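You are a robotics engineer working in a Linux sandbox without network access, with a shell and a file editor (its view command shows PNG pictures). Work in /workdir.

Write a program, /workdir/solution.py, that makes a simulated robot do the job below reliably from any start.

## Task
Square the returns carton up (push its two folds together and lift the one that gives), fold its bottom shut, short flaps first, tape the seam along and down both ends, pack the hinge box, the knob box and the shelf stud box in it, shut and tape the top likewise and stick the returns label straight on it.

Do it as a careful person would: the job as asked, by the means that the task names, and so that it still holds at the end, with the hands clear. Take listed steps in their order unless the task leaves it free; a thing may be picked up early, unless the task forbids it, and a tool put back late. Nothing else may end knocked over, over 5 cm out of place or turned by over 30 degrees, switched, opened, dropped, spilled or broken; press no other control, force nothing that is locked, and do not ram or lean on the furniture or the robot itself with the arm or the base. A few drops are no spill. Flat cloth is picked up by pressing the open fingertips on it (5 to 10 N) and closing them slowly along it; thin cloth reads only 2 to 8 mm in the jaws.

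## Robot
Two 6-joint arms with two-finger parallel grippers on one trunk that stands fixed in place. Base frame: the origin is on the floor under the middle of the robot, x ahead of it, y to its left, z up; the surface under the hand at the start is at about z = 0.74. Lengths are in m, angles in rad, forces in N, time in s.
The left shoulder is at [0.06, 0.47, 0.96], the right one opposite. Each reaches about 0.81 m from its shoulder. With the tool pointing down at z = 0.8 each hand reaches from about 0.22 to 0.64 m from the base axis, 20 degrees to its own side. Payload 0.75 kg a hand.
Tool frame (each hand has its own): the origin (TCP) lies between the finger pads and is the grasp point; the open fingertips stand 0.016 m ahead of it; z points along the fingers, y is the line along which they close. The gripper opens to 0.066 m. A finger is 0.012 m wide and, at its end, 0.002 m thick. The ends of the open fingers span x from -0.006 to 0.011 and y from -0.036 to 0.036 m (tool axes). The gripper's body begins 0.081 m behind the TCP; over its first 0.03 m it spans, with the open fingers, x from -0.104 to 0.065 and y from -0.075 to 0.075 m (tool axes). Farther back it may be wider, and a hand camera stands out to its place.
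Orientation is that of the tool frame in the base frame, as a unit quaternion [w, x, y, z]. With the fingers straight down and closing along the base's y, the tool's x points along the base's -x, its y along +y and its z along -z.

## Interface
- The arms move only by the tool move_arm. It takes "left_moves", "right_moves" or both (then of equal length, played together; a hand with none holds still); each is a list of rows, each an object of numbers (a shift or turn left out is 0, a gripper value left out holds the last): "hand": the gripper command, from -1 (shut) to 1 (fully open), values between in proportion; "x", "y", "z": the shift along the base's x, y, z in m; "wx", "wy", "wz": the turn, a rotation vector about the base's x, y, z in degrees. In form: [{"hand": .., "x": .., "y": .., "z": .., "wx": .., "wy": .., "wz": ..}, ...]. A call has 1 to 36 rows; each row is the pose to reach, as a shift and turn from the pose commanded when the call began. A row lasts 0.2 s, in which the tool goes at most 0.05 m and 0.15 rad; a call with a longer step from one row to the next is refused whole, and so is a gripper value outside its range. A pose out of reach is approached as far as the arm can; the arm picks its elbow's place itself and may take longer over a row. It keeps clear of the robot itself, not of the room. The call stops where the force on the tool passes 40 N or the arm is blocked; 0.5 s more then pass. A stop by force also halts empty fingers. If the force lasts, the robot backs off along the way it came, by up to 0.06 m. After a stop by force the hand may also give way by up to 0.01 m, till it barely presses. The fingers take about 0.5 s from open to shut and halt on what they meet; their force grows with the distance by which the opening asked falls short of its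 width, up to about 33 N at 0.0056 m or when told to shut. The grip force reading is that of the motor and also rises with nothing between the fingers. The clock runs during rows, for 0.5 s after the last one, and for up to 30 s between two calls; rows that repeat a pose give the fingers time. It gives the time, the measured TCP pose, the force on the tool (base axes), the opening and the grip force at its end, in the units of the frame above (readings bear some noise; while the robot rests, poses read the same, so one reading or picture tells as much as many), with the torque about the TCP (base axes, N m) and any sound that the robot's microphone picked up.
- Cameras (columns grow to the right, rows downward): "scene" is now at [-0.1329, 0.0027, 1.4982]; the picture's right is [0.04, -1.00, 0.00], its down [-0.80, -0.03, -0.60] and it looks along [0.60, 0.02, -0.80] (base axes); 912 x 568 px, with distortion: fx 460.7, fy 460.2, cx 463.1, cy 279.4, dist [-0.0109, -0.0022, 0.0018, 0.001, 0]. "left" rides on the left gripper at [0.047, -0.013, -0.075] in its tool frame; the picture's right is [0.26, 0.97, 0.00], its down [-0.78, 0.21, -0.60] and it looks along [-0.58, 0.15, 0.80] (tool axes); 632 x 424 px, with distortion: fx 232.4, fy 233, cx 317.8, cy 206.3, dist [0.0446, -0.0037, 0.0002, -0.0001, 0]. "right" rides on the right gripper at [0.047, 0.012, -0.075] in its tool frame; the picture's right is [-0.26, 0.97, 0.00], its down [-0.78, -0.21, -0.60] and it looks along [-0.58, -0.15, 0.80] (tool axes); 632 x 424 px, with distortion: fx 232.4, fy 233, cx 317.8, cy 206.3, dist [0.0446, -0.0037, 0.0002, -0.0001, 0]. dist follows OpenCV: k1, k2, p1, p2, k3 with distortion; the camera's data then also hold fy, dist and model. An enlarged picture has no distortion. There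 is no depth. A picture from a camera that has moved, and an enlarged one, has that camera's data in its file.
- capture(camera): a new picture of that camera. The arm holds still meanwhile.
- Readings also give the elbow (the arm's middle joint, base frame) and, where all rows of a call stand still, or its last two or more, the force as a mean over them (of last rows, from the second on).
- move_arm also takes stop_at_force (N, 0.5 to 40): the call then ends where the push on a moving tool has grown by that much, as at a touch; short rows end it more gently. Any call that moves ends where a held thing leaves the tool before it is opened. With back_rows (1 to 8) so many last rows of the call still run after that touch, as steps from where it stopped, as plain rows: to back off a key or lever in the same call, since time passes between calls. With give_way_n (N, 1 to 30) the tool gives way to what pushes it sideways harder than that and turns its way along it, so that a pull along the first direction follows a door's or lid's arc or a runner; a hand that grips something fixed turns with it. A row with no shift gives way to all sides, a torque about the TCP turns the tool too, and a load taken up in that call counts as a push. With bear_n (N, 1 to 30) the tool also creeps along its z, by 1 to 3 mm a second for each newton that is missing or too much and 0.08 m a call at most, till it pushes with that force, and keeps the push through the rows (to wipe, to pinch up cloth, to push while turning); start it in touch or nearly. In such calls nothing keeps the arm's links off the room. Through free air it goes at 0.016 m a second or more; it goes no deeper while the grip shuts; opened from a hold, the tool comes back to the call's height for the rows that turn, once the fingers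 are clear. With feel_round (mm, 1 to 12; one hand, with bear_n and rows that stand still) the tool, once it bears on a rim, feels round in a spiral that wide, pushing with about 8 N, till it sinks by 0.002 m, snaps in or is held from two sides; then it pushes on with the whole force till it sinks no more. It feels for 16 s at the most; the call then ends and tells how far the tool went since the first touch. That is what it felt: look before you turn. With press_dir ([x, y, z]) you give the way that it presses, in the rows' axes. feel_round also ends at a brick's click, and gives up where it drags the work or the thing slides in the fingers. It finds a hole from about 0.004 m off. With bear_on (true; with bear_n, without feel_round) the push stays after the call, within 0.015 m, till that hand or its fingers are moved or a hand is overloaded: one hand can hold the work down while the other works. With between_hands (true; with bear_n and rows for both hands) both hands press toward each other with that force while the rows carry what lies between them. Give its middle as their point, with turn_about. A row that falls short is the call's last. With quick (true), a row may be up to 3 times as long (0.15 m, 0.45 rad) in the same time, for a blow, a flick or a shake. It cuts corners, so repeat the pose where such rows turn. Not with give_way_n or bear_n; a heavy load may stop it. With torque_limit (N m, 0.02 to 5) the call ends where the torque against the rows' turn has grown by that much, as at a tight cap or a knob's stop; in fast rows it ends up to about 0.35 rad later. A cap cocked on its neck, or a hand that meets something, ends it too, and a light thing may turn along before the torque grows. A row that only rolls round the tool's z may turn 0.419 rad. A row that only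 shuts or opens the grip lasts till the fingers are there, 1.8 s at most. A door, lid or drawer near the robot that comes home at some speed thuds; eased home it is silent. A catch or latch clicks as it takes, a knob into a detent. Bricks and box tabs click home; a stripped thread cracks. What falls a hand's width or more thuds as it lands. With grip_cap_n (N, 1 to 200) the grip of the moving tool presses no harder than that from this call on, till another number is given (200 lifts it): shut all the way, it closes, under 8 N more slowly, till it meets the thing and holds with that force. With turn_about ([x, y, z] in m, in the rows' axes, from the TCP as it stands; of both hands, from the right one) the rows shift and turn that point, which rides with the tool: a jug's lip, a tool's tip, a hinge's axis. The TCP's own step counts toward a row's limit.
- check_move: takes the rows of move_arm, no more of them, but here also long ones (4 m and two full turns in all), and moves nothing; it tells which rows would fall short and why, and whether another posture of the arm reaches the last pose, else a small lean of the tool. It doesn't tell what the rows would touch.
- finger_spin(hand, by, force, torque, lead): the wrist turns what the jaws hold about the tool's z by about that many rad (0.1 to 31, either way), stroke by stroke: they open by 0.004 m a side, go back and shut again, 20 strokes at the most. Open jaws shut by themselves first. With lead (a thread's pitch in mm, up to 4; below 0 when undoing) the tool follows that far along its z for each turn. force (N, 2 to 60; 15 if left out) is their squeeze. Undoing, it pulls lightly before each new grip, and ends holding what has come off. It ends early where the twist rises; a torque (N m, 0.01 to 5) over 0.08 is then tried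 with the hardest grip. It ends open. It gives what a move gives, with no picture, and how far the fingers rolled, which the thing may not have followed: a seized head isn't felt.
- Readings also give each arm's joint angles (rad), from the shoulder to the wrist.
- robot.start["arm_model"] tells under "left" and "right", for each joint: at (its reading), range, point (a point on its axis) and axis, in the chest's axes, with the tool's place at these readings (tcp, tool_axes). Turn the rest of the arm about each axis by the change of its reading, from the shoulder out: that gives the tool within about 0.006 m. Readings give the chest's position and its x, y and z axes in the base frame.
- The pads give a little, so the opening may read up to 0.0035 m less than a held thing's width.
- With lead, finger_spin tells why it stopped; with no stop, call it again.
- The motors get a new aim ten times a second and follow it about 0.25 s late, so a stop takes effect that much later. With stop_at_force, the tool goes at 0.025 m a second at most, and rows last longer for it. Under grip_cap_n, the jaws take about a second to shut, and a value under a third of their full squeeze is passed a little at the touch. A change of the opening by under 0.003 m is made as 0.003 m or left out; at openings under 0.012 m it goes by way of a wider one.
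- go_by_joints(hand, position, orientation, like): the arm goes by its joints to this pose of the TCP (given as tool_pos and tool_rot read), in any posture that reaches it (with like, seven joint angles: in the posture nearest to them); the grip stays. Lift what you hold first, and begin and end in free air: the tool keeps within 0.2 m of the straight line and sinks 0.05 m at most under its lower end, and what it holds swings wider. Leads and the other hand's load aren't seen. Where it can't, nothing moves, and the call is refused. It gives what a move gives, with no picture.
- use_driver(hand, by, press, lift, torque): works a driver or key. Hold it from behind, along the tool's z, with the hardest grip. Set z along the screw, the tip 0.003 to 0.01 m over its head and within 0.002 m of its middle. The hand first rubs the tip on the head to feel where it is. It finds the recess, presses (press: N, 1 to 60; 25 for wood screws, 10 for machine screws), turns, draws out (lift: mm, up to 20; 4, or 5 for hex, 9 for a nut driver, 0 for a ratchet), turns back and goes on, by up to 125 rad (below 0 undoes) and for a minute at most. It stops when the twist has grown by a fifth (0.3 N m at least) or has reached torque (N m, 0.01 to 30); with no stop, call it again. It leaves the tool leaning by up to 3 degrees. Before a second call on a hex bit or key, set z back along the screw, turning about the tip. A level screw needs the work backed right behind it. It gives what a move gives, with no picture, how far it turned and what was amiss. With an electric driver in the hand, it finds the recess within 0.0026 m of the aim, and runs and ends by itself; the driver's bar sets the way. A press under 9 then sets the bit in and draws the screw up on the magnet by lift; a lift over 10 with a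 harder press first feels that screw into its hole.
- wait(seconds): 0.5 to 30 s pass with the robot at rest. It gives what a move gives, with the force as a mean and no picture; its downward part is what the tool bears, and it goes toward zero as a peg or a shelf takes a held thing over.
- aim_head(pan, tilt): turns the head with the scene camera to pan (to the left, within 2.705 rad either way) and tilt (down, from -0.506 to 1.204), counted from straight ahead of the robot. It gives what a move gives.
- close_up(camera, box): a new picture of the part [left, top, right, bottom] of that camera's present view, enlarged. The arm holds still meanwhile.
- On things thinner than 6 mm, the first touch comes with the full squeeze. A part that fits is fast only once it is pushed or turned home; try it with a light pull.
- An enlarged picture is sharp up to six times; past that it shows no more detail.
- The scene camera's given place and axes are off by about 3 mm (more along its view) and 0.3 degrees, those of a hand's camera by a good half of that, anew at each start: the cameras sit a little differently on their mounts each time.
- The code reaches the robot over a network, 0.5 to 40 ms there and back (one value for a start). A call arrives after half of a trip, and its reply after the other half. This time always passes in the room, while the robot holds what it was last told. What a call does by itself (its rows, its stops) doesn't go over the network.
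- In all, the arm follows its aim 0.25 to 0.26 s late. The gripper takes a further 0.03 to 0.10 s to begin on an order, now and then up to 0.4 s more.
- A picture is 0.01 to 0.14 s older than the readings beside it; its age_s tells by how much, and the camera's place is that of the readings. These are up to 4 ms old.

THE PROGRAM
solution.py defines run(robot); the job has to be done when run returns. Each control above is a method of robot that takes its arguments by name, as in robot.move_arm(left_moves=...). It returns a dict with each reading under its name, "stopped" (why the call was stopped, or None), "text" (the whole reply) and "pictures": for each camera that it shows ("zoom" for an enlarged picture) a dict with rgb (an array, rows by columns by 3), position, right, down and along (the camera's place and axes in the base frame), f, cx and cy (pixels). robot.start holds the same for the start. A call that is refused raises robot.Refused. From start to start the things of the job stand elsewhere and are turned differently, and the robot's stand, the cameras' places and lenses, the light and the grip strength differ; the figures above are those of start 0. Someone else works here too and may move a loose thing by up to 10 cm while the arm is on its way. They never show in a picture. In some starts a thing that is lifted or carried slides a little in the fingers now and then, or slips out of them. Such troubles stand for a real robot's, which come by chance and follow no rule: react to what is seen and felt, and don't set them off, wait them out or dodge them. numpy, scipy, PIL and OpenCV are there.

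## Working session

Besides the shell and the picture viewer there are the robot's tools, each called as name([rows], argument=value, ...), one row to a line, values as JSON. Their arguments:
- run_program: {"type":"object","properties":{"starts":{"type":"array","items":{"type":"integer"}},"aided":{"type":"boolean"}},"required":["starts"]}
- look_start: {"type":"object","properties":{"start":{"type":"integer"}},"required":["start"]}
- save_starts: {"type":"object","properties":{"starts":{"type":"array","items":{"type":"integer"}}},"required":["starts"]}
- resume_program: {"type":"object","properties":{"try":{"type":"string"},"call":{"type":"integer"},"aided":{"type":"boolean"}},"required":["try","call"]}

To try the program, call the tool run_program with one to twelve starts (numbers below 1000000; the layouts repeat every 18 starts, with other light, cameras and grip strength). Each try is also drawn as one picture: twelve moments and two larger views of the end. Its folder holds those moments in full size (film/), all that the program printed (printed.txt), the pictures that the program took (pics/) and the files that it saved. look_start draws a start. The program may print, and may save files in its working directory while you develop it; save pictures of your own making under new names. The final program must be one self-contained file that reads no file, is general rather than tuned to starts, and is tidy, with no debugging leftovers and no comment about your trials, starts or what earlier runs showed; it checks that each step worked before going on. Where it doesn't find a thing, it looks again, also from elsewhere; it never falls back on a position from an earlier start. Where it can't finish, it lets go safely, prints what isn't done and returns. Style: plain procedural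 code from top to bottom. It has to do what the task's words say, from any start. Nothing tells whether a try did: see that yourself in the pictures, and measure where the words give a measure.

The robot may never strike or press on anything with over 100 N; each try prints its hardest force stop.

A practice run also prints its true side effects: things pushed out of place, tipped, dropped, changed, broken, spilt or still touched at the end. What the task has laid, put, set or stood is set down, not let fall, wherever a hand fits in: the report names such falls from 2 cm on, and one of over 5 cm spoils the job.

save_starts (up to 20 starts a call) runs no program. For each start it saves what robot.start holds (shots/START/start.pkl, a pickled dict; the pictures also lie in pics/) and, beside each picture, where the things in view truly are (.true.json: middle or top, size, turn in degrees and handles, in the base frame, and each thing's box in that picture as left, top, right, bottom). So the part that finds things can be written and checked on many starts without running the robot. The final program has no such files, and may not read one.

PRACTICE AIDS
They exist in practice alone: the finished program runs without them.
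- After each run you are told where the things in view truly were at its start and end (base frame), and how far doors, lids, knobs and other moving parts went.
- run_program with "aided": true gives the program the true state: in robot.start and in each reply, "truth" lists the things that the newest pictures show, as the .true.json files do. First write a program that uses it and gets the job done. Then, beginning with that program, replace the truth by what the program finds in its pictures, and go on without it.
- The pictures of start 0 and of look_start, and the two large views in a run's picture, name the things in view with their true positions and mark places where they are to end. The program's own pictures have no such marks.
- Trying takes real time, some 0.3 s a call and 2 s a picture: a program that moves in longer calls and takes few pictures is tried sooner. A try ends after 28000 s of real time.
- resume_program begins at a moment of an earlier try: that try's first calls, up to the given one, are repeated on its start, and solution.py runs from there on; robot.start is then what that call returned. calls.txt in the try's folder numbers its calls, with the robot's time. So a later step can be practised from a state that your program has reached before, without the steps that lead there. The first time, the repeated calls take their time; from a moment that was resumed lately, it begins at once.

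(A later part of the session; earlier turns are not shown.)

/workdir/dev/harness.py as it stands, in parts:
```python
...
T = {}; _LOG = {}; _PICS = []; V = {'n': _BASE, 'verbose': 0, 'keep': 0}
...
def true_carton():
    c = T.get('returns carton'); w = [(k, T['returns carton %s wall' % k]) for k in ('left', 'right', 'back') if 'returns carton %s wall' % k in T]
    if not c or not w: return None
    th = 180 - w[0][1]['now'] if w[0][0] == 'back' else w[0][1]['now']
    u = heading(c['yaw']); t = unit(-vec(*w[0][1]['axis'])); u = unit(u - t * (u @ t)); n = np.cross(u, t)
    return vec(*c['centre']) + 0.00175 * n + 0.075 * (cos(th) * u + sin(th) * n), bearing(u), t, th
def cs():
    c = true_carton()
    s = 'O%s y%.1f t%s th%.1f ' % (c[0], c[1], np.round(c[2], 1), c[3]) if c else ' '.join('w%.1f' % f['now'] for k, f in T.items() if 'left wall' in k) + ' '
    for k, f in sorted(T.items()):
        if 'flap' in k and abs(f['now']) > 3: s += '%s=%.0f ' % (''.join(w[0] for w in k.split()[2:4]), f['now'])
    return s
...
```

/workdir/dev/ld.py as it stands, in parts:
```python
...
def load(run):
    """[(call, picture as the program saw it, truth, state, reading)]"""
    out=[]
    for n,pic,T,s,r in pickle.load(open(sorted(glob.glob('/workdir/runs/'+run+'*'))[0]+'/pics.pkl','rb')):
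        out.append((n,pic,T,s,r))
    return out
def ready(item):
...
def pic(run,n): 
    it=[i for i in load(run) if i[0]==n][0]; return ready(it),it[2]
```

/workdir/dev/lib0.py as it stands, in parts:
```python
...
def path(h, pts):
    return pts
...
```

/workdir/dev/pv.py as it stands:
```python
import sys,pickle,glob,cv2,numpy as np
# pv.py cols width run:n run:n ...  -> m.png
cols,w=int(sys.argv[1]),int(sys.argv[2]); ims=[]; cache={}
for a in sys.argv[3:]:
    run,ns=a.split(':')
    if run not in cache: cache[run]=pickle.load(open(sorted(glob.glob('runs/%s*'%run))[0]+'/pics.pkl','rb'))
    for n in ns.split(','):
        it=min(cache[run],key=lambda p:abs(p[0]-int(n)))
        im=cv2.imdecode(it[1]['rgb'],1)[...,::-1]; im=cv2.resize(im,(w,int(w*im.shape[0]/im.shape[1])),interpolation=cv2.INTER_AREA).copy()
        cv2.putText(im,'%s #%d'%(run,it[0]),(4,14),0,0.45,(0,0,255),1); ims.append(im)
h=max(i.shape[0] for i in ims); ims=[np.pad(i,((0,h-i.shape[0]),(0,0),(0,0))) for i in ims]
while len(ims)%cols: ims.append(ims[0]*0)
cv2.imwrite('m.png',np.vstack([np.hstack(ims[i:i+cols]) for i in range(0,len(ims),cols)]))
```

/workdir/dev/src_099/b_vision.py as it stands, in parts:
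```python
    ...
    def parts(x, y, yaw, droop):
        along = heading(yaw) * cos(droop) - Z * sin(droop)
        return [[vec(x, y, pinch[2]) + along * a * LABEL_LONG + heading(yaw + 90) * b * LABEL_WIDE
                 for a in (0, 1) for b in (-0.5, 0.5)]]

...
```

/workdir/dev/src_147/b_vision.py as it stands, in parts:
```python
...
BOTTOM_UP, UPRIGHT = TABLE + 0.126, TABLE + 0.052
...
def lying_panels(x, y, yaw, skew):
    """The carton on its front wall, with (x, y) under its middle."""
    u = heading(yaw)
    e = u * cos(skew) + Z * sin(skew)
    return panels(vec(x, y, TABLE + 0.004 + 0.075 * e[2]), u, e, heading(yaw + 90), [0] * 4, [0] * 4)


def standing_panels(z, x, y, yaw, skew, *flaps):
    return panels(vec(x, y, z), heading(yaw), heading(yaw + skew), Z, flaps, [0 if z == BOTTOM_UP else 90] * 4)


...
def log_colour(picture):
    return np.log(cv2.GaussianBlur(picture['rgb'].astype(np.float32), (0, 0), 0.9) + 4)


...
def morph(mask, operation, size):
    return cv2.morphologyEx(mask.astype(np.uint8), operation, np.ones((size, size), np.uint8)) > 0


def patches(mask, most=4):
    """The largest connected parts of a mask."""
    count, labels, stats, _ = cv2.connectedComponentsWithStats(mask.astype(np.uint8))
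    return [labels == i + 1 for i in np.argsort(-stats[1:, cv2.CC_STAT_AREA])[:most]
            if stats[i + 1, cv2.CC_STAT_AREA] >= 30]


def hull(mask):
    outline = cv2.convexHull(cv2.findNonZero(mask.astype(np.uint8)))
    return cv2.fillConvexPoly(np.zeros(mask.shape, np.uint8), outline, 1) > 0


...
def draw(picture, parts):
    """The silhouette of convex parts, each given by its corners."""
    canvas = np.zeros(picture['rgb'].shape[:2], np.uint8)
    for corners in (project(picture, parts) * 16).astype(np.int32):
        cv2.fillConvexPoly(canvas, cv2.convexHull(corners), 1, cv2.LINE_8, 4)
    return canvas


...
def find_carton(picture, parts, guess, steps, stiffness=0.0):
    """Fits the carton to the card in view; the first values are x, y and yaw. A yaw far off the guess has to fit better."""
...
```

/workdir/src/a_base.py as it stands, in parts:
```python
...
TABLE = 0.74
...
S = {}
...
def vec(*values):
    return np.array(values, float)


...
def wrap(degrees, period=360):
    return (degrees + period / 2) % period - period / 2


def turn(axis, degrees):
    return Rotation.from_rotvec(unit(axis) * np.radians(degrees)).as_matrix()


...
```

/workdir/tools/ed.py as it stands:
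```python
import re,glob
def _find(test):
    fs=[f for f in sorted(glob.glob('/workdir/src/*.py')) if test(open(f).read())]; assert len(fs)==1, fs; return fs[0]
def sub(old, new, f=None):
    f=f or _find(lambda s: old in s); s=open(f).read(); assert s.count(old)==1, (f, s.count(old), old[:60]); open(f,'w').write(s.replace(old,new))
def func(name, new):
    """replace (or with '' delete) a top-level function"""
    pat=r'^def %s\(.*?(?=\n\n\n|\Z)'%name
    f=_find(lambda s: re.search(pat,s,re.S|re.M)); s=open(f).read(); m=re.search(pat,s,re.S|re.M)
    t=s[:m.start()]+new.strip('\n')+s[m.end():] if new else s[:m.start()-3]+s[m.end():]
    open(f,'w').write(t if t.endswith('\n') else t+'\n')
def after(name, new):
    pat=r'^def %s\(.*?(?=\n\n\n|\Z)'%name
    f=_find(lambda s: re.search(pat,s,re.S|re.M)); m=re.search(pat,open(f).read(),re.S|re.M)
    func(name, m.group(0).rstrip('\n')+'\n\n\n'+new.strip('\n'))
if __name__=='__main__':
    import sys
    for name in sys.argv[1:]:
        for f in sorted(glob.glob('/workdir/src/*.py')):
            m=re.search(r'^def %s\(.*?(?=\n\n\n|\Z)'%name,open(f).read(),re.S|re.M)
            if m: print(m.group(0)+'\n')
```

```bash
cd /workdir && python3 tools/ed.py find_carton fit draw sort_colours look look_close wood_colour
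```

```text
def find_carton(picture, parts, guess, steps, stiffness=0.0):
    """Fits the carton to the card in view; the first values are x, y and yaw. A yaw far off the guess has to fit better."""
    drawings = draw(picture, S['drawings']) > 0
    card = patches(morph(picture['card'] & ~drawings, cv2.MORPH_OPEN, 3), 6)
    near = morph(draw(picture, parts(*guess)), cv2.MORPH_DILATE, 9)
    card = [mask for i, mask in enumerate(card) if i == 0 or near[mask].mean() > 0.7]
    if not card:
        return vec(*guess), 0
    card = np.any(card, axis=0)
    shift = on_level(picture, middle_of(card), 0.83) - on_level(picture, middle_of(near), 0.83) if near.any() else 0 * X
    layers = [(card, ~(picture['wood'] | picture['white'] & ~hull(card)), parts)]
    turned = lambda yaws: [(guess[0] + shift[0] * k, guess[1] + shift[1] * k, guess[2] + yaw, *guess[3:])
                           for yaw in yaws for k in (0.5, 1)]
    found = fit(picture, layers, [guess] + turned((0, -15, 15)), steps, stiffness)
    if found[1] < 0.93:
        other = fit(picture, layers, turned((-30, 30, -45, 45, -60, 60, -75, 75, 90)), steps, stiffness)
        return other if other[1] > found[1] + 0.02 else found
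    return found


def fit(picture, layers, guesses, steps, stiffness=0.0):
    """Fits shapes to masks. A layer is (mask, pixels that tell nothing, parts as a function of the values).

    Gives the best values and how well shapes and masks then overlap, from 0 to 1. A value that strays by its
    step from the first guess costs its stiffness, as a share of the masks' area.
    """
    weights = [np.where(mask, 1, np.where(hidden, 0, -1)).astype(np.float32) for mask, hidden, _ in layers]
    area = max(sum(mask.sum() for mask, _, _ in layers), 1)
    steps, first = vec(*steps), vec(*guesses[0])

    def cost(values):
        cover = 0
        for weight, (_, _, parts) in zip(weights, layers):
            canvas = draw(picture, parts(*values))
            x, y, w, h = cv2.boundingRect(canvas)
            cover += np.sum(weight[y:y + h, x:x + w] * canvas[y:y + h, x:x + w])
        return np.sum(stiffness * ((values - first) / steps) ** 2) - cover / area

    values = min((vec(*guess) for guess in guesses), key=cost)
    for scale in (1, -0.5, 0.25):
        simplex = np.vstack([values, values + np.diag(steps * scale)])
        values = minimize(cost, values, method='Nelder-Mead',
                          options=dict(initial_simplex=simplex, maxfev=40 * len(values), fatol=2e-4, xatol=1e3)).x
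    drawn = [draw(picture, parts(*values)) > 0 for _, _, parts in layers]
    both = sum((shape & mask).sum() for shape, (mask, _, _) in zip(drawn, layers))
    either = sum((np.where(hidden, False, shape) | mask).sum() for shape, (mask, hidden, _) in zip(drawn, layers))
    return values, both / max(either, 1)

def draw(picture, parts):
    """The silhouette of convex parts, each given by its corners."""
    canvas = np.zeros(picture['rgb'].shape[:2], np.uint8)
    for corners in (project(picture, parts) * 16).astype(np.int32):
        cv2.fillConvexPoly(canvas, cv2.convexHull(corners), 1, cv2.LINE_8, 4)
    return canvas

def sort_colours(picture, wood):
    """Adds masks of the colours, judged against the table's wood so that the light does not matter."""
    r, g, b = np.moveaxis(log_colour(picture) - wood, -1, 0)
    red, yellow = r - g, g - b
    picture.update(
        green=(red < -0.3) & (yellow > -0.2), yellow=(yellow > 0.35) & (yellow - 2.6 * red > 0.1),
        red=(red > 0.36) & (yellow < 0.3), blue=(red < -0.3) & (yellow < -0.42),
        orange=(red > 0.17) & (yellow > 0.27) & (yellow - 2.6 * red < 0.1),
        card=(red > 0.05) & (red < 0.42) & (yellow > -0.03), wood=(np.abs(red) <= 0.05) & (np.abs(yellow) < 0.11),
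        white=(yellow < -0.11) & (red > -0.3) & (g > -0.25), dark=(yellow < -0.1) & (red > -0.3) & (g < -0.55))
    return picture

def look(camera='scene'):
    """A picture with its colours sorted. A camera's first one has to show the table, to learn the wood's colour."""
    S[camera + ' view'] = picture = true_view(call('capture', camera=camera)['pictures'][camera], camera)
    if camera + ' wood' not in S:
        middle, half = (vec(0.47, -0.11, 0), (0.13, 0.49)) if camera == 'scene' else (measured(camera)[0], (0.15, 0.15))
        grid = np.stack(np.meshgrid(*[np.arange(-h, h, 0.005) for h in half], 0), -1)[:, :, 0]
        S[camera + ' wood'] = wood_colour(picture, at_height(middle, TABLE) + grid)
    return sort_colours(picture, S[camera + ' wood'])

def look_close(point, size):
    """An enlarged view from the head of a region that is about size high."""
    view = S['scene view']
    height, width = view['rgb'].shape[:2]
    half = min(view['f'] * size / 2 / ((point - view['position']) @ view['along']), height / 2 - 1)
    half = vec(half * width / height, half)
    centre = np.clip(project(view, point), half, vec(width, height) - half)
    reply = call('close_up', camera='scene', box=np.r_[centre - half, centre + half].astype(int).tolist())
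    picture = true_view(reply['pictures']['zoom'], 'scene')
    picture.update(rgb=cv2.resize(picture['rgb'], None, fx=0.5, fy=0.5, interpolation=cv2.INTER_AREA),
                   f=picture['f'] / 2, cx=picture['cx'] / 2 - 0.25, cy=picture['cy'] / 2 - 0.25)
    return sort_colours(picture, S['scene wood'])

def wood_colour(picture, points):
    """The middling colour of the brighter half of these points of the table."""
    seen = sample(picture, log_colour(picture), points).reshape(-1, 3)
    seen = seen[(seen[:, 0] > seen[:, 2]) & (seen.min(1) > 2)]
    if len(seen) < 50:
        raise RuntimeError('the table is not in view')
    return np.median(seen[seen.mean(1) >= np.median(seen.mean(1))], axis=0)
```

```bash
cd /workdir && python3 - <<'P'
exec(open('dev/ld.py').read())
L=load('147_start43')
print([i[0] for i in L if 925<i[0]<975])
P
python3 dev/pv.py 3 500 147_start43:953,954,957
```

```text
[936, 938, 942, 945, 953, 954, 957, 959, 961, 963]
```

View /workdir/m.png

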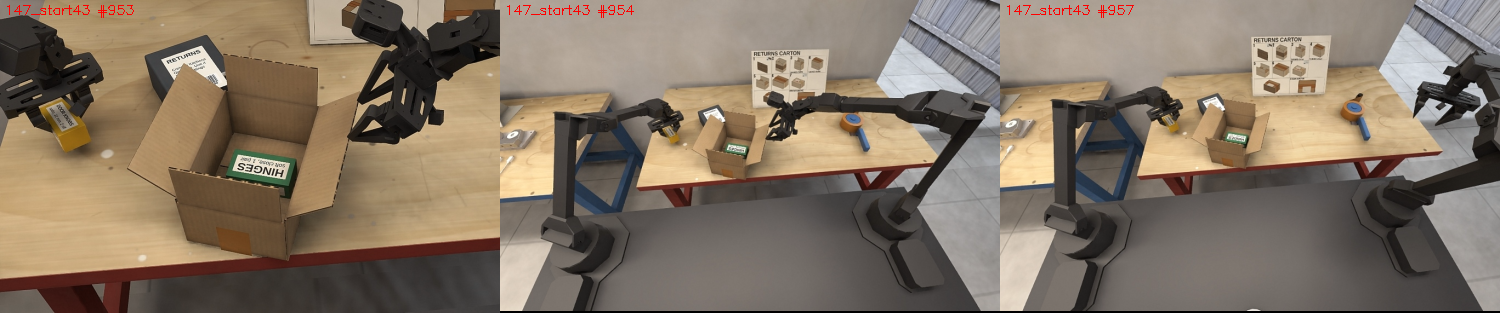

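```bash
cd /workdir && python3 - <<'P'
exec(open('dev/ld.py').read())
L=load('147_start43'); ims=[]
for it in L:
    if it[0] in (953,957):
        p=ready(it); O,yaw=S['carton']; z=O[2]
        v,m=find_carton(p,lambda x,y,yaw,*f: standing_panels(z,x,y,yaw,90,*f),(O[0],O[1],yaw,S['flaps'][0],S['flaps'][0],S['flaps'][1],S['flaps'][1]),(0.01,0.01,4,10,10,10,10),vec(0,0,0,1,1,1,1)*0.001)
        print(it[0],v,m,S['near edge'])
        im=p['rgb'].copy(); im[p['card']]=(im[p['card']]*0.4+np.array([0,150,0])).astype(np.uint8)
        ims.append(cv2.resize(im,(700,436)))
        r,g,b=np.moveaxis(log_colour(p)-S['scene wood'],-1,0)
        if it[0]==953:
            h,w=r.shape
            for nm,(y,x) in dict(apron=(0.85,0.3),apron2=(0.78,0.8),card=(0.68,0.45),card2=(0.3,0.55),card3=(0.35,0.43)).items(): print(nm,(r-g)[int(y*h),int(x*w)],(g-b)[int(y*h),int(x*w)],g[int(y*h),int(x*w)])
cv2.imwrite('m.png',np.hstack(ims)[...,::-1])
P
python3 tools/ed.py find_table on_table patches
```

```text
def find_table(picture):
    """The table's near and left edges, the leaflet on it as blocks, and the leaflet's brown drawings as shapes."""
    xs, ys = np.arange(0.2, 1.1, 0.005), np.arange(-0.95, 0.8, 0.005)
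    grid = np.stack(np.meshgrid(xs, ys, TABLE, indexing='ij'), -1)[:, :, 0]
    wood = patches(morph(sample(picture, picture['wood'] | picture['card'], grid) > 0.5, cv2.MORPH_OPEN, 5), 1)
    if not wood:
        return None
    rows, columns = wood[0].any(1), wood[0].any(0)
    near = np.median(xs[wood[0].argmax(0)][columns])
    left = np.median(ys[::-1][wood[0][:, ::-1].argmax(1)][rows])
    paper = (sample(picture, picture['white'], grid) > 0.5) & morph(hull(wood[0]), cv2.MORPH_ERODE, 5)
    blocks, drawings = [], np.zeros((0, 4, 3))
    for sheet in patches(morph(paper, cv2.MORPH_CLOSE, 3), 1):
        sheet = hull(sheet)
        across = np.flatnonzero(sheet.any(0))
        if len(across) > 50:
            inner = across[len(across) // 4:-len(across) // 4]
            slope, x0 = np.polyfit(ys[inner], xs[sheet.argmax(0)[inner]], 1)
            foot = ys[across][xs[sheet.argmax(0)[across]] < x0 + slope * ys[across] + 0.03]
            yaw = -np.degrees(np.arctan(slope))
            middle = vec(x0 + slope * foot.mean(), foot.mean(), 0)
            blocks = [block(middle + heading(yaw) * (0.1 + back), yaw, 0.2, np.ptp(foot) + 0.02, TABLE + top)
                      for back, top in ((0, 0.06), (0.02, 0.13), (0.045, 0.2), (0.07, 0.27))]
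            drawings = (grid[sheet & (sample(picture, picture['card'], grid) > 0.5)][:, None]
                        + 0.006 * vec((1, 1, 0), (1, -1, 0), (-1, 1, 0), (-1, -1, 0)))
    return near, left, blocks, drawings

def on_table(point):
    return S['near edge'] - 0.04 < point[0] < 0.9 and -0.95 < point[1] < S['left edge'] + 0.02

def patches(mask, most=4):
    """The largest connected parts of a mask."""
    count, labels, stats, _ = cv2.connectedComponentsWithStats(mask.astype(np.uint8))
    return [labels == i + 1 for i in np.argsort(-stats[1:, cv2.CC_STAT_AREA])[:most]
            if stats[i + 1, cv2.CC_STAT_AREA] >= 30]
Traceback (most recent call last):
  File "<stdin>", line 6, in <module>
  File "<string>", line 874, in find_carton
KeyError: 'drawings'
```

View /workdir/m.png

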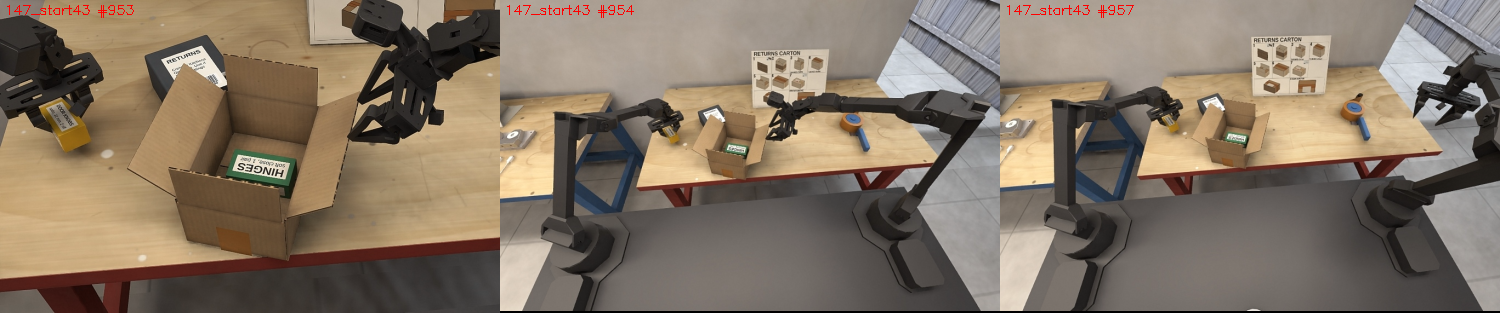

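```bash
cd /workdir && python3 - <<'P'
s=open('dev/ld.py').read()
s=s.replace("""    out=[]
""","""    out=[]
    try:
        st=pickle.load(open(sorted(glob.glob('/workdir/runs/'+run+'*'))[0]+'/states.pkl','rb')); d=pickle.loads(st[max(st)])
        S.update({k:d[k] for k in ('drawings','near edge','left edge') if k in d})
    except Exception as e: print(e)
""",1)
s+='''
def state(run,n):
    S.update(pickle.loads(pickle.load(open(sorted(glob.glob('/workdir/runs/'+run+'*'))[0]+'/states.pkl','rb'))[n]))
'''
open('dev/ld.py','w').write(s)
P
cat > /tmp/a.py <<'P'
exec(open('dev/ld.py').read())
L=load('147_start43'); ims=[]
for it in L:
    if it[0] in (953,957):
        p=ready(it); O,yaw=S['carton']; z=O[2]
        v,m=find_carton(p,lambda x,y,yaw,*f: standing_panels(z,x,y,yaw,90,*f),(O[0],O[1],yaw,S['flaps'][0],S['flaps'][0],S['flaps'][1],S['flaps'][1]),(0.01,0.01,4,10,10,10,10),vec(0,0,0,1,1,1,1)*0.001)
        print(it[0],v,m,S['near edge'])
        im=p['rgb'].copy(); im[p['card']]=(im[p['card']]*0.4+np.array([0,150,0])).astype(np.uint8)
        ims.append(cv2.resize(im,(700,436)))
        r,g,b=np.moveaxis(log_colour(p)-S['scene wood'],-1,0)
        if it[0]==953:
            h,w=r.shape
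            for nm,(y,x) in dict(apron=(0.85,0.3),apron2=(0.78,0.8),card=(0.68,0.45),card2=(0.3,0.55),card3=(0.35,0.43)).items(): print(nm,(r-g)[int(y*h),int(x*w)],(g-b)[int(y*h),int(x*w)],g[int(y*h),int(x*w)])
cv2.imwrite('m.png',np.hstack(ims)[...,::-1])
P
python3 /tmp/a.py
```

```text
953 [  0.46    0.024 -18.038 -59.817 -54.979   1.243 -14.828] 0.7574529049564104 0.33500000000000013
apron 0.21499825 -0.0023088455 -0.6199355
apron2 0.07634163 -0.005692005 -0.34089756
card 0.14473724 0.109021425 -1.011332
card2 0.1267047 0.10619402 -0.79385185
card3 0.112761974 0.06407595 -0.65102386
957 [  0.459   0.022 -18.18  -56.722 -59.385  -1.213   0.708] 0.7918302078790522 0.33500000000000013
```

View /workdir/m.png

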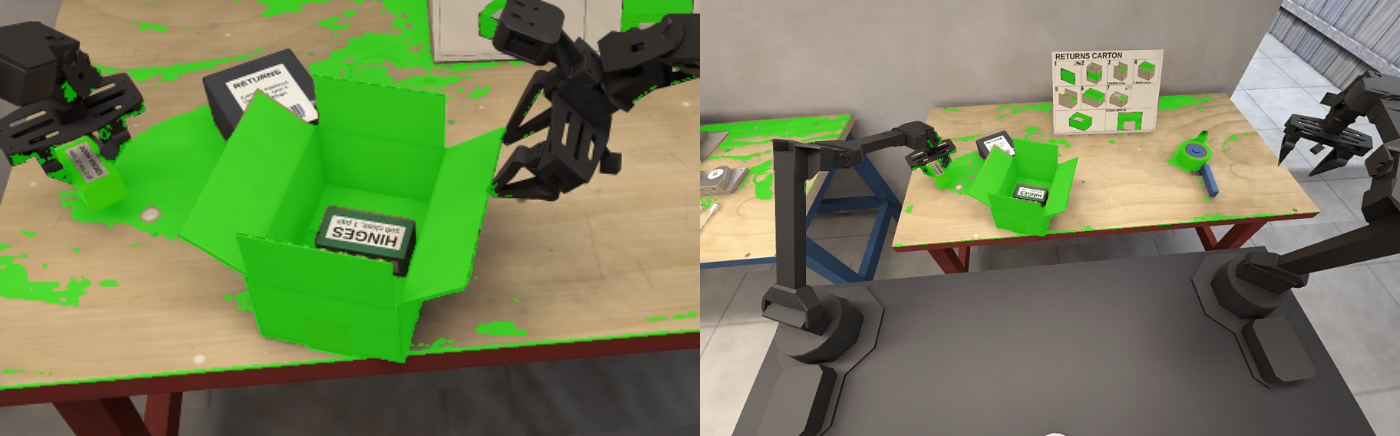

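```bash
cd /workdir && cat > dev/cc1.py <<'P'
exec(open('dev/ld.py').read())
import os
from multiprocessing import Pool
def one(run):
    try: L=load(run)
    except Exception as e: return run,None
    C=[];W=[];keep=[]
    for a,b in zip(L,L[1:]):
        sa,sb=a[3],b[3]
        if 'carton shape' not in sb or 'carton' not in sa or 'dist' in a[1]: continue
        if np.array_equal(sa['carton'][0],sb['carton'][0]): continue
        p=ready(a); O,yaw=sb['carton']; shape=sb['carton shape']@turn(Z,yaw).T+(O[0],O[1],0)
        sil=draw(p,shape)>0
        if sil.mean()<0.05 or p['card'][sil].mean()<0.6: continue
        f=log_colour(p)-S['scene wood']; F=np.stack([f[...,0]-f[...,1],f[...,1]-f[...,2],f[...,1]],-1)
        brown=morph((F[...,1]>-0.1)&(F[...,1]<0.27)&(F[...,0]>-0.1)&(F[...,0]<0.3),cv2.MORPH_ERODE,3)
        h,w=sil.shape; yy,xx=np.mgrid[:h,:w]
        ins=morph(sil,cv2.MORPH_ERODE,9)&brown; out=~morph(sil,cv2.MORPH_DILATE,9)&brown&~(morph(draw(p,S['drawings']),cv2.MORPH_DILATE,15))
        rs=np.random.RandomState(0)
        if ins.sum()>500 and out.sum()>500:
            C.append(F[ins][rs.choice(ins.sum(),500)]); W.append(F[out][rs.choice(out.sum(),1000)]); keep.append(a[0])
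    return run,(np.array(C),np.array(W),keep) if C else None
if __name__=='__main__':
    runs=[os.path.basename(r) for r in sorted(glob.glob('runs/1[2-9]*')) if os.path.exists(r+'/pics.pkl') and os.path.getsize(r+'/pics.pkl')>3e6]
    with Pool(4) as P: D={r:d for r,d in P.map(one,runs) if d}
    pickle.dump(D,open('dev/cc.pkl','wb')); print(len(D))
P
nproc; time python3 dev/cc1.py; python3 - <<'P'
import pickle,numpy as np
np.set_printoptions(precision=3,suppress=True,linewidth=190)
D=pickle.load(open('/workdir/dev/cc.pkl','rb')); seen=set()
for r,(C,W,k) in sorted(D.items(),key=lambda t:-len(t[1][2])):
    s=r.split('start')[1]
    if s in seen: continue
    seen.add(s); C=C.reshape(-1,3); W=W.reshape(-1,3); dk=W[W[:,2]<np.percentile(W[:,2],8)]
    print(s.ljust(3),len(k),'card red',np.percentile(C[:,0],[2,50]),'g',np.percentile(C[:,2],[50,98]).round(2),'| wood red',np.percentile(W[:,0],[50,98]),'shade',np.median(dk,0)[[0,2]],'err %.3f %.3f'%((C[:,0]<=.05).mean(),(W[:,0]>.05).mean()))
P
```

```text
2
0
real	0m3.080s
user	0m1.679s
sys	0m1.927s
```

```bash
cd /workdir && ls -la runs/14*/pics.pkl | head -5; cat dev/harness.py | cut -c1-220 | head -70
```

```text
-rw-r--r-- 1 agent agent 34899091 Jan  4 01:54 runs/142_start2/pics.pkl
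-rw-r--r-- 1 agent agent 42966937 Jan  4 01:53 runs/142_start27/pics.pkl
-rw-r--r-- 1 agent agent 15136917 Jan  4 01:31 runs/142_start3/pics.pkl
-rw-r--r-- 1 agent agent 31601581 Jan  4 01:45 runs/142_start30/pics.pkl
-rw-r--r-- 1 agent agent 34136899 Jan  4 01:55 runs/142_start32/pics.pkl


# ---- development harness ----
import pickle as _pk, base64 as _b64, zlib as _zl, time as _tm, traceback as _tb
np.set_printoptions(precision=3, suppress=True, linewidth=200)
T = {}; _LOG = {}; _PICS = []; V = {'n': _BASE, 'verbose': 0, 'keep': 0}
class _Spy:
    def __init__(s, robot): s._r = robot; s.start = robot.start; s.Refused = robot.Refused
    def __getattr__(s, name):
        f = getattr(s._r, name)
        def g(**kw):
            r = f(**kw); V['n'] += 1; V['last'] = r
            if 'truth' in r:
                T.clear(); T.update({t['name']: t for t in r['truth']}); old = V.setdefault('all', {})
                for k, t in T.items():
                    if k in old and 'centre' in t and ('box' in k or 'gun' in k or 'feeder' in k or k == 'returns carton') and 'left_tool_pos' in r:
                        d = vec(*t['centre']) - old[k]['centre']; near = min(np.linalg.norm(vec(*r[h + '_tool_pos']) - old[k]['centre']) for h in HANDS)
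                        if np.linalg.norm(d) > 0.012 and abs(d[2]) < 0.004 and not any(S.get('busy', {}).values()) and (k != 'returns carton' or near > 0.2) and V.get('seen', {}).get(k, 0) > V['n'] - 8 and not ('box' in 
                            print('   MOVED #%d' % V['n'], k, np.round(d * 1000), '%.0f' % wrap(t['yaw'] - old[k]['yaw']), 'hand %.2f' % near)
                    V.setdefault('seen', {})[k] = V['n']
                old.update(T)
            if name in ('capture', 'close_up') and V['keep']:
                _PICS.append((V['n'], {k: (cv2.imencode('.jpg', v, [1, 97])[1] if k == 'rgb' else v) for k, v in list(r['pictures'].values())[0].items()}, dict(T), {k: v for k, v in S.items() if k in ('carton', 'flaps', 
            if r.get('sound') and 'none' not in str(r['sound']).lower(): print('   SOUND #%d' % V['n'], r['sound'])
            if name == 'move_arm':
                if r['stopped']: print('   STOP #%d' % V['n'], r['stopped'])
                for line in r['text'].split('\n'):
                    if 'short by' in line: print('   SHORT #%d' % V['n'], line[:260])
                if V['verbose']: S['reading'] = r; V['show'] = 1
            return r
        return g
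def hands(tag=''):
    r = S['reading']; s = '   %s #%d' % (tag, V['n'])
    for h in HANDS: s += ' %s%s lag%s F%s o%.0f' % (h[0], measured(h)[0], np.round(lag(h) * 1000).astype(int), np.round(r[h + '_contact_force']).astype(int), opening(h) * 1000)
    print(s)
def true_carton():
    c = T.get('returns carton'); w = [(k, T['returns carton %s wall' % k]) for k in ('left', 'right', 'back') if 'returns carton %s wall' % k in T]
    if not c or not w: return None
    th = 180 - w[0][1]['now'] if w[0][0] == 'back' else w[0][1]['now']
    u = heading(c['yaw']); t = unit(-vec(*w[0][1]['axis'])); u = unit(u - t * (u @ t)); n = np.cross(u, t)
    return vec(*c['centre']) + 0.00175 * n + 0.075 * (cos(th) * u + sin(th) * n), bearing(u), t, th
def cs():
    c = true_carton()
    s = 'O%s y%.1f t%s th%.1f ' % (c[0], c[1], np.round(c[2], 1), c[3]) if c else ' '.join('w%.1f' % f['now'] for k, f in T.items() if 'left wall' in k) + ' '
    for k, f in sorted(T.items()):
        if 'flap' in k and abs(f['now']) > 3: s += '%s=%.0f ' % (''.join(w[0] for w in k.split()[2:4]), f['now'])
    return s
def brief():
    c = true_carton(); O, yaw = S['carton']
    return ('C%s %.0f' % (np.round((c[0] - O) @ turn(Z, yaw) * 1000).astype(int), wrap(c[1] - yaw, 180)) if c else '') + cs().split(']')[-1]
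def mark(tag=''):
    d = {k: v for k, v in S.items() if k != 'robot' and not k.endswith(' view')}
    d['reading'] = {k: v for k, v in S['reading'].items() if k not in ('pictures', 'truth')}
    if 'scene view' in S: d['scene view'] = {k: (v.shape if k == 'rgb' else v) for k, v in S['scene view'].items() if k == 'rgb' or np.size(v) < 10}
    _LOG[V['n']] = _pk.dumps(d); print('MARK %d %s t=%.0f real=%.0f %s' % (V['n'], tag, S['reading']['t'], _tm.time() - V['t0'], cs()))
def _after(name, report):
    if name not in globals(): return
    f = globals()[name]
    def g(*a, **k):
        r = f(*a, **k)
        try: report(r, *a, **k)
        except Exception as e: print('   (monitor %s: %r)' % (name, e))
        return r
    g.__name__ = name; globals()[name] = g
def _err(name, c, yaw, off=0):
    t = T.get(name)
    return '%s %.0f' % (c[:2], yaw) + (' err %s %.1f' % (np.round((c[:2] - t['centre'][:2]) * 1000), wrap(yaw - t['yaw'] - off, 180)) if t else ' no truth')
def _carton_report(r, *a, **k):
    c = true_carton(); O, yaw = S['carton']
    print('   carton #%d %s %.1f %s m%.2f' % (V['n'], O[:2], yaw, np.round(r), V.get('match', 0)), 'err %s %.1f' % (np.round((O - c[0])[:2] * 1000), wrap(yaw - c[1], 180)) if c else '', cs().split(']')[-1])
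```

```bash
cd /workdir && grep -n "_PICS.append" dev/harness.py | cut -c200-600; python3 - <<'P'
s=open('/workdir/dev/cc1.py').read()
s=s.replace("""    for a,b in zip(L,L[1:]):
        sa,sb=a[3],b[3]
        if 'carton shape' not in sb or 'carton' not in sa or 'dist' in a[1]: continue
        if np.array_equal(sa['carton'][0],sb['carton'][0]): continue
        p=ready(a); O,yaw=sb['carton']; shape=sb['carton shape']@turn(Z,yaw).T+(O[0],O[1],0)
""","""    fits=logged(run)
    for a in L:
        if a[0] not in fits or 'dist' in a[1]: continue
        p=ready(a); shape=model(a,fits[a[0]])[0](*fits[a[0]])
""")
s=s.replace("def one(run):","""def logged(run):
    out={}
    for m in re.finditer(r'carton #(\\d+) \\[(.*?)\\] (\\S+) \\[(.*?)\\] m',open('runs/'+run+'/log.txt').read()):
        out[int(m[1])]=[float(v) for v in (m[2]+' '+m[3]+' '+m[4]).split()]
    return out
def model(a,v):
    z=a[3]['carton'][0][2]; n=len(v)-3
    if n==0: return (lambda x,y,yaw: lying_panels(x,y,yaw,2)) if z==TABLE else (lambda x,y,yaw: standing_panels(z,x,y,yaw,90,90,90,90,90)),n
    if n==4: return (lambda x,y,yaw,*f: standing_panels(z,x,y,yaw,90,*f)),n
    if n==5: return (lambda *v: standing_panels(BOTTOM_UP,*v)),n
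    return (lambda *v: lying_panels(*v)),n
def one(run):""")
open('/workdir/dev/cc1.py','w').write(s)
P
time python3 dev/cc1.py; cat > dev/cc2.py <<'P'
import pickle,numpy as np
np.set_printoptions(precision=3,suppress=True,linewidth=190)
D=pickle.load(open('/workdir/dev/cc.pkl','rb')); seen=set()
for r,(C,W,k) in sorted(D.items(),key=lambda t:-len(t[1][2])):
    s=r.split('start')[1]
    if s in seen: continue
    seen.add(s); C=C.reshape(-1,3); W=W.reshape(-1,3); dk=W[W[:,2]<np.percentile(W[:,2],8)]
    print(s.ljust(3),len(k),'card',np.percentile(C[:,0],[2,50]),np.percentile(C[:,2],[50,98]).round(2),'| wood',np.percentile(W[:,0],[50,98]),'shade',np.median(dk,0)[[0,2]],'err %.3f %.3f'%((C[:,0]<=.05).mean(),(W[:,0]>.05).mean()))
P
python3 dev/cc2.py | tr -s ' '
```

```text
 in ('carton', 'flaps', 'scene wood', 'left wood', 'right wood', 'gun in hand', 'eye offsets', 'joint offsets', 'command', 'trim', 'near edge', 'left edge')}, {k: v for k, v in S['reading'].items() if k not in ('pictures', 'truth')}))
44
27 210 card [0.078 0.104] [-0.44 -0.3 ] | wood [0.011 0.055] shade [ 0.03 -0.655] err 0.003 0.031
9 133 card [0.07 0.107] [-0.48 -0.24] | wood [0.013 0.064] shade [ 0.035 -0.792] err 0.005 0.064
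37 128 card [0.068 0.105] [-0.4 -0.19] | wood [0.012 0.056] shade [ 0.028 -0.653] err 0.006 0.034
3 116 card [0.073 0.106] [-0.44 -0.24] | wood [0.008 0.06 ] shade [ 0.035 -0.538] err 0.004 0.038
40 116 card [0.08 0.113] [-0.54 -0.33] | wood [0.018 0.065] shade [ 0.036 -0.521] err 0.003 0.069
32 112 card [0.073 0.109] [-0.49 -0.28] | wood [0.012 0.055] shade [ 0.027 -0.537] err 0.004 0.029
2 111 card [0.07 0.105] [-0.51 -0.26] | wood [0.011 0.058] shade [ 0.036 -0.619] err 0.005 0.034
50 109 card [0.061 0.095] [-0.43 -0.19] | wood [0.003 0.052] shade [ 0.023 -0.993] err 0.009 0.023
35 108 card [0.077 0.108] [-0.55 -0.3 ] | wood [0.012 0.058] shade [ 0.03 -0.484] err 0.004 0.038
34 106 card [0.061 0.086] [-0.43 -0.22] | wood [-0.004 0.046] shade [ 0.023 -0.529] err 0.007 0.017
8 104 card [0.066 0.103] [-0.43 -0.21] | wood [0.007 0.055] shade [ 0.037 -0.504] err 0.006 0.029
55 104 card [0.065 0.103] [-0.48 -0.23] | wood [0.008 0.055] shade [ 0.025 -0.507] err 0.005 0.030
30 101 card [0.073 0.106] [-0.59 -0.37] | wood [0.015 0.057] shade [ 0.028 -0.568] err 0.004 0.040
36 100 card [0.075 0.109] [-0.48 -0.27] | wood [0.012 0.059] shade [ 0.032 -0.506] err 0.003 0.040
12 98 card [0.076 0.108] [-0.52 -0.29] | wood [0.012 0.059] shade [ 0.035 -0.459] err 0.004 0.044
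13 85 card [0.076 0.112] [-0.42 -0.24] | wood [0.014 0.061] shade [ 0.038 -0.541] err 0.003 0.057
0 80 card [0.066 0.104] [-0.53 -0.27] | wood [0.017 0.056] shade [ 0.036 -0.513] err 0.005 0.031
46 80 card [0.063 0.102] [-0.58 -0.25] | wood [0.009 0.058] shade [ 0.027 -0.638] err 0.007 0.033
6 79 card [0.056 0.09 ] [-0.3 -0.06] | wood [0.007 0.055] shade [ 0.033 -0.668] err 0.009 0.030
7 79 card [0.077 0.111] [-0.68 -0.33] | wood [0.018 0.059] shade [ 0.038 -0.575] err 0.003 0.043
15 76 card [0.073 0.107] [-0.48 -0.19] | wood [0.026 0.078] shade [ 0.043 -1. ] err 0.005 0.115
4 76 card [0.08 0.116] [-0.58 -0.32] | wood [0.016 0.063] shade [ 0.041 -0.48 ] err 0.003 0.062
11 75 card [0.058 0.089] [-0.27 -0.11] | wood [0.004 0.053] shade [ 0.034 -0.547] err 0.006 0.024
10 74 card [0.069 0.107] [-0.45 -0.25] | wood [0.007 0.049] shade [ 0.029 -0.498] err 0.003 0.017
1 69 card [0.064 0.102] [-0.38 -0.17] | wood [0.005 0.067] shade [ 0.044 -0.649] err 0.005 0.050
5 55 card [0.073 0.114] [-0.77 -0.3 ] | wood [0.011 0.06 ] shade [ 0.036 -0.513] err 0.004 0.044
43 42 card [0.096 0.128] [-0.75 -0.37] | wood [0.034 0.107] shade [ 0.062 -0.753] err 0.005 0.197
real	0m24.895s
user	0m46.663s
sys	0m1.250s
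```

```bash
cd /workdir && cp -r src dev/src_148 && PYTHONPATH=tools python3 - <<'P'
from ed import *
sub("""        white=(yellow < -0.11) & (red > -0.3) & (g > -0.25), dark=(yellow < -0.1) & (red > -0.3) & (g < -0.55))""",
"""        white=(yellow < -0.11) & (red > -0.3) & (g > -0.25), dark=(yellow < -0.1) & (red > -0.3) & (g < -0.55), redness=red)""")
sub("""    drawings = draw(picture, S['drawings']) > 0
    card = patches(morph(picture['card'] & ~drawings, cv2.MORPH_OPEN, 3), 6)
    near = morph(draw(picture, parts(*guess)), cv2.MORPH_DILATE, 9)
    card = [mask for i, mask in enumerate(card) if i == 0 or near[mask].mean() > 0.7]
""","""    card, shade = card_and_shade(picture)
    near = morph(draw(picture, parts(*guess)), cv2.MORPH_DILATE, 9)
    card = [mask for i, mask in enumerate(patches(card, 6)) if i == 0 or near[mask].mean() > 0.7]
""")
sub("""~(picture['wood'] | picture['white'] & ~hull(card))""","""~(picture['wood'] | shade | picture['white'] & ~hull(card))""")
after('find_table','''def card_and_shade(picture):
    """Tells card from shaded wood, which is nearly as red, by the colour of the largest brown patch."""
    brown = morph(picture['card'] & (draw(picture, S['drawings']) == 0), cv2.MORPH_OPEN, 3)
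    limit = max([np.median(picture['redness'][patch]) - SHADE for patch in patches(brown, 1)], default=0)
    shade = picture['card'] & (picture['redness'] < min(limit, 0.1))
    return morph(brown & ~shade, cv2.MORPH_OPEN, 3), shade
''')
P
cat > dev/cc3.py <<'P'
exec(open('dev/cc1.py').read().split('def one')[0])
h=open('dev/harness.py').read(); exec(h[h.index('def true_carton'):h.index('def cs()')]); T={}
def one(run):
    global SHADE
    L=load(run); fits=logged(run); out=[]
    its=[a for a in L if a[0] in fits and 'dist' not in a[1]]
    for a in its[::(2 if 'start43' in run or 'start15' in run else 9)]:
        v=fits[a[0]]; parts,n=model(a,v); T.clear(); T.update(a[2]); c=true_carton()
        if n not in (0,4) or a[3]['carton'][0][2]==TABLE or not c: continue
        p=ready(a); O,yaw=S['carton']; lo,sh=S['flaps']; row=[]
        for SHADE in VAR:
            w,m=find_carton(p,parts,(O[0],O[1],yaw)+((lo,lo,sh,sh) if n else ()),(0.01,0.01,4)+(10,)*n,vec(0,0,0,1,1,1,1)*0.001 if n else 0.0)
            row.append((m,(w[0]-c[0][0])*1000,(w[1]-c[0][1])*1000,wrap(w[2]-c[1],180)))
        out.append((run,a[0],n,row))
    return out
VAR=(1,0.05,0.04,0.033)
if __name__=='__main__':
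    runs=[os.path.basename(r) for r in sorted(glob.glob('runs/138*')+glob.glob('runs/142*')+glob.glob('runs/147*')) if os.path.exists(r+'/pics.pkl')]
    with Pool(2) as P: D=sum(P.map(one,runs,1),[])
    pickle.dump(D,open('dev/cc3.pkl','wb'))
    for name,sel in (('43',lambda d:'start43' in d[0]),('15',lambda d:'start15' in d[0]),('rest',lambda d:'start43' not in d[0] and 'start15' not in d[0])):
        A=np.array([d[3] for d in D if sel(d)]); print(name,len(A))
        for i,v in enumerate(VAR): print('  ',v,'match',np.percentile(A[:,i,0],[0,2,10,50]),'pos',np.percentile(np.hypot(A[:,i,1],A[:,i,2]),[50,90,100]).round(1),'yaw',np.percentile(abs(A[:,i,3]),[50,90,100]).round(1))
P
time OMP_NUM_THREADS=1 python3 dev/cc3.py
```

```text
43 15
   1 match [0.55  0.56  0.595 0.658] pos [ 7.5 11.6 41.7] yaw [ 0.5  1.2 18.4]
   0.05 match [0.736 0.743 0.767 0.966] pos [ 8.5 14.1 30.5] yaw [ 0.8  2.4 26.8]
   0.04 match [0.725 0.736 0.777 0.964] pos [ 8.4 15.8 22.7] yaw [ 0.8  1.2 31. ]
   0.033 match [0.724 0.736 0.776 0.961] pos [ 8.9 16.4 24.7] yaw [ 1.   3.6 29.8]
15 25
   1 match [0.884 0.884 0.892 0.971] pos [2.  3.7 4.3] yaw [0.7 1.8 2.6]
   0.05 match [0.773 0.774 0.787 0.894] pos [2.  3.8 4.3] yaw [1.3 2.9 3.1]
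   0.04 match [0.67  0.694 0.73  0.867] pos [2.2 3.5 4.1] yaw [1.5 2.9 4. ]
   0.033 match [0.643 0.656 0.72  0.84 ] pos [2.2 3.4 4.2] yaw [1.5 3.1 4. ]
rest 256
   1 match [0.606 0.654 0.807 0.964] pos [ 2.6  7.6 84.8] yaw [ 0.5  1.4 69.5]
   0.05 match [0.603 0.654 0.813 0.964] pos [ 2.7  8.  84.8] yaw [ 0.6  1.5 69.5]
   0.04 match [0.606 0.655 0.803 0.949] pos [ 2.8  8.3 84.8] yaw [ 0.6  1.8 69.5]
   0.033 match [0.612 0.648 0.771 0.917] pos [ 2.9  8.2 86.7] yaw [ 0.8  2.2 69.5]
real	1m21.080s
user	2m32.916s
sys	0m0.569s
```

```bash
cd /workdir && grep -h "carton #" runs/147_start43/log.txt | grep -o " m[0-9.]*" | tr -d '\n'; echo; grep -h "carton #" runs/14[27]*/log.txt runs/138*/log.txt | grep -o " m[0-9.]*" | sort | uniq -c | tr -d '\n' | tr -s ' '; echo; python3 - <<'P'
import pickle,numpy as np
np.set_printoptions(precision=2,suppress=True,linewidth=190)
D=pickle.load(open('/workdir/dev/cc3.pkl','rb'))
for d in sorted(D,key=lambda d:d[3][1][0])[:22]: print(d[:3],np.array(d[3])[:,0],np.array(d[3])[1,1:].round())
P
```

```text
 m0.93 m0.93 m0.93 m0.93 m0.97 m0.95 m0.92 m0.94 m0.86 m0.97 m0.85 m0.83 m0.95 m0.87 m0.77 m0.87 m0.86 m0.73 m0.98 m0.98 m0.77 m0.84 m0.76 m0.82 m0.82 m0.67 m0.84 m0.92 m0.93 m0.91 m0.60 m0.56 m0.67 m0.82 m0.95 m0.81 m0.96 m0.62 m0.95 m0.74 m0.97 m0.67 m0.97 m0.97 m0.65 m0.63 m0.62 m0.74 m0.97 m0.97 m0.72 m0.88 m0.61 m0.97 m0.75 m0.97 m0.66 m0.93 m0.97 m0.97 m0.71 m0.97 m0.67 m0.96 m0.96 m0.67 m0.90 m0.83
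 1 m0.56 1 m0.60 1 m0.61 3 m0.62 1 m0.63 1 m0.65 1 m0.66 5 m0.67 1 m0.71 3 m0.72 7 m0.73 6 m0.74 3 m0.75 8 m0.76 9 m0.77 6 m0.78 9 m0.79 9 m0.80 11 m0.81 22 m0.82 25 m0.83 8 m0.84 11 m0.85 14 m0.86 37 m0.87 17 m0.88 24 m0.89 41 m0.90 71 m0.91 106 m0.92 112 m0.93 147 m0.94 254 m0.95 401 m0.96 731 m0.97 998 m0.98 82 m0.99
('138_start13', 15, 0) [0.61 0.6  0.61 0.61] [-24.   7.   1.]
('138_start11', 15, 0) [0.62 0.62 0.62 0.62] [-25. -38.   1.]
('142_start37', 1005, 0) [0.63 0.63 0.63 0.63] [ 52. -44.  26.]
('147_start55', 841, 0) [0.63 0.63 0.63 0.63] [ 60. -47.  23.]
('142_start32', 1014, 0) [0.65 0.65 0.65 0.69] [-6.  6. 55.]
('142_start27', 872, 0) [0.65 0.65 0.65 0.7 ] [-3. 13.  7.]
('147_start30', 1062, 0) [0.66 0.66 0.66 0.67] [-9.  8. 55.]
('147_start12', 1025, 0) [0.66 0.66 0.66 0.67] [-4.  7. 59.]
('147_start27', 1124, 0) [0.67 0.67 0.67 0.71] [-5. 26. 28.]
('147_start27', 15, 0) [0.7 0.7 0.7 0.7] [ 14. -46.   0.]
('142_start8', 903, 0) [0.7 0.7 0.7 0.7] [ 18. -29. -69.]
('147_start43', 313, 0) [0.7  0.74 0.72 0.72] [30.  6. 27.]
('147_start12', 1304, 0) [0.76 0.75 0.74 0.73] [-3. -0.  0.]
('147_start40', 1315, 0) [0.76 0.75 0.74 0.7 ] [-0. -1.  0.]
('147_start43', 347, 0) [0.55 0.76 0.77 0.77] [12. -4.  3.]
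('142_start2', 275, 0) [0.76 0.77 0.78 0.78] [ 6. -4. -1.]
('142_start34', 481, 0) [0.77 0.77 0.77 0.77] [-33.  -3.  -1.]
('142_start34', 289, 0) [0.77 0.77 0.77 0.77] [-34.   1.  -3.]
('138_start15', 1115, 0) [0.94 0.77 0.77 0.77] [-1.  2.  0.]
('138_start15', 631, 0) [0.97 0.77 0.72 0.72] [-2.  1.  3.]
('147_start43', 518, 0) [0.66 0.78 0.87 0.86] [ 9. -2.  0.]
('138_start15', 531, 0) [0.94 0.79 0.79 0.79] [0. 2. 1.]
```

```bash
cd /workdir && cat > /tmp/a.py <<'P'
exec(open('dev/ld.py').read())
SHADE=0.05; rows=[]
for run,n in (('138_start15',631),('147_start43',347),('147_start43',518)):
    p,T=pic(run,n); card,shade=card_and_shade(p)
    im=p['rgb'].copy(); im[card]=(im[card]*0.4+np.array([0,150,0])).astype(np.uint8); im[shade]=(im[shade]*0.4+np.array([0,0,150])).astype(np.uint8)
    red=cv2.applyColorMap(np.clip(p['redness']/0.2*255,0,255).astype(np.uint8),cv2.COLORMAP_JET)[...,::-1]
    rows.append(np.hstack([p['rgb'],im,red]))
cv2.imwrite('m.png',np.vstack(rows)[...,::-1])
P
python3 /tmp/a.py; python3 tools/ed.py log_colour
```

```text
def log_colour(picture):
    return np.log(cv2.GaussianBlur(picture['rgb'].astype(np.float32), (0, 0), 0.9) + 4)
```

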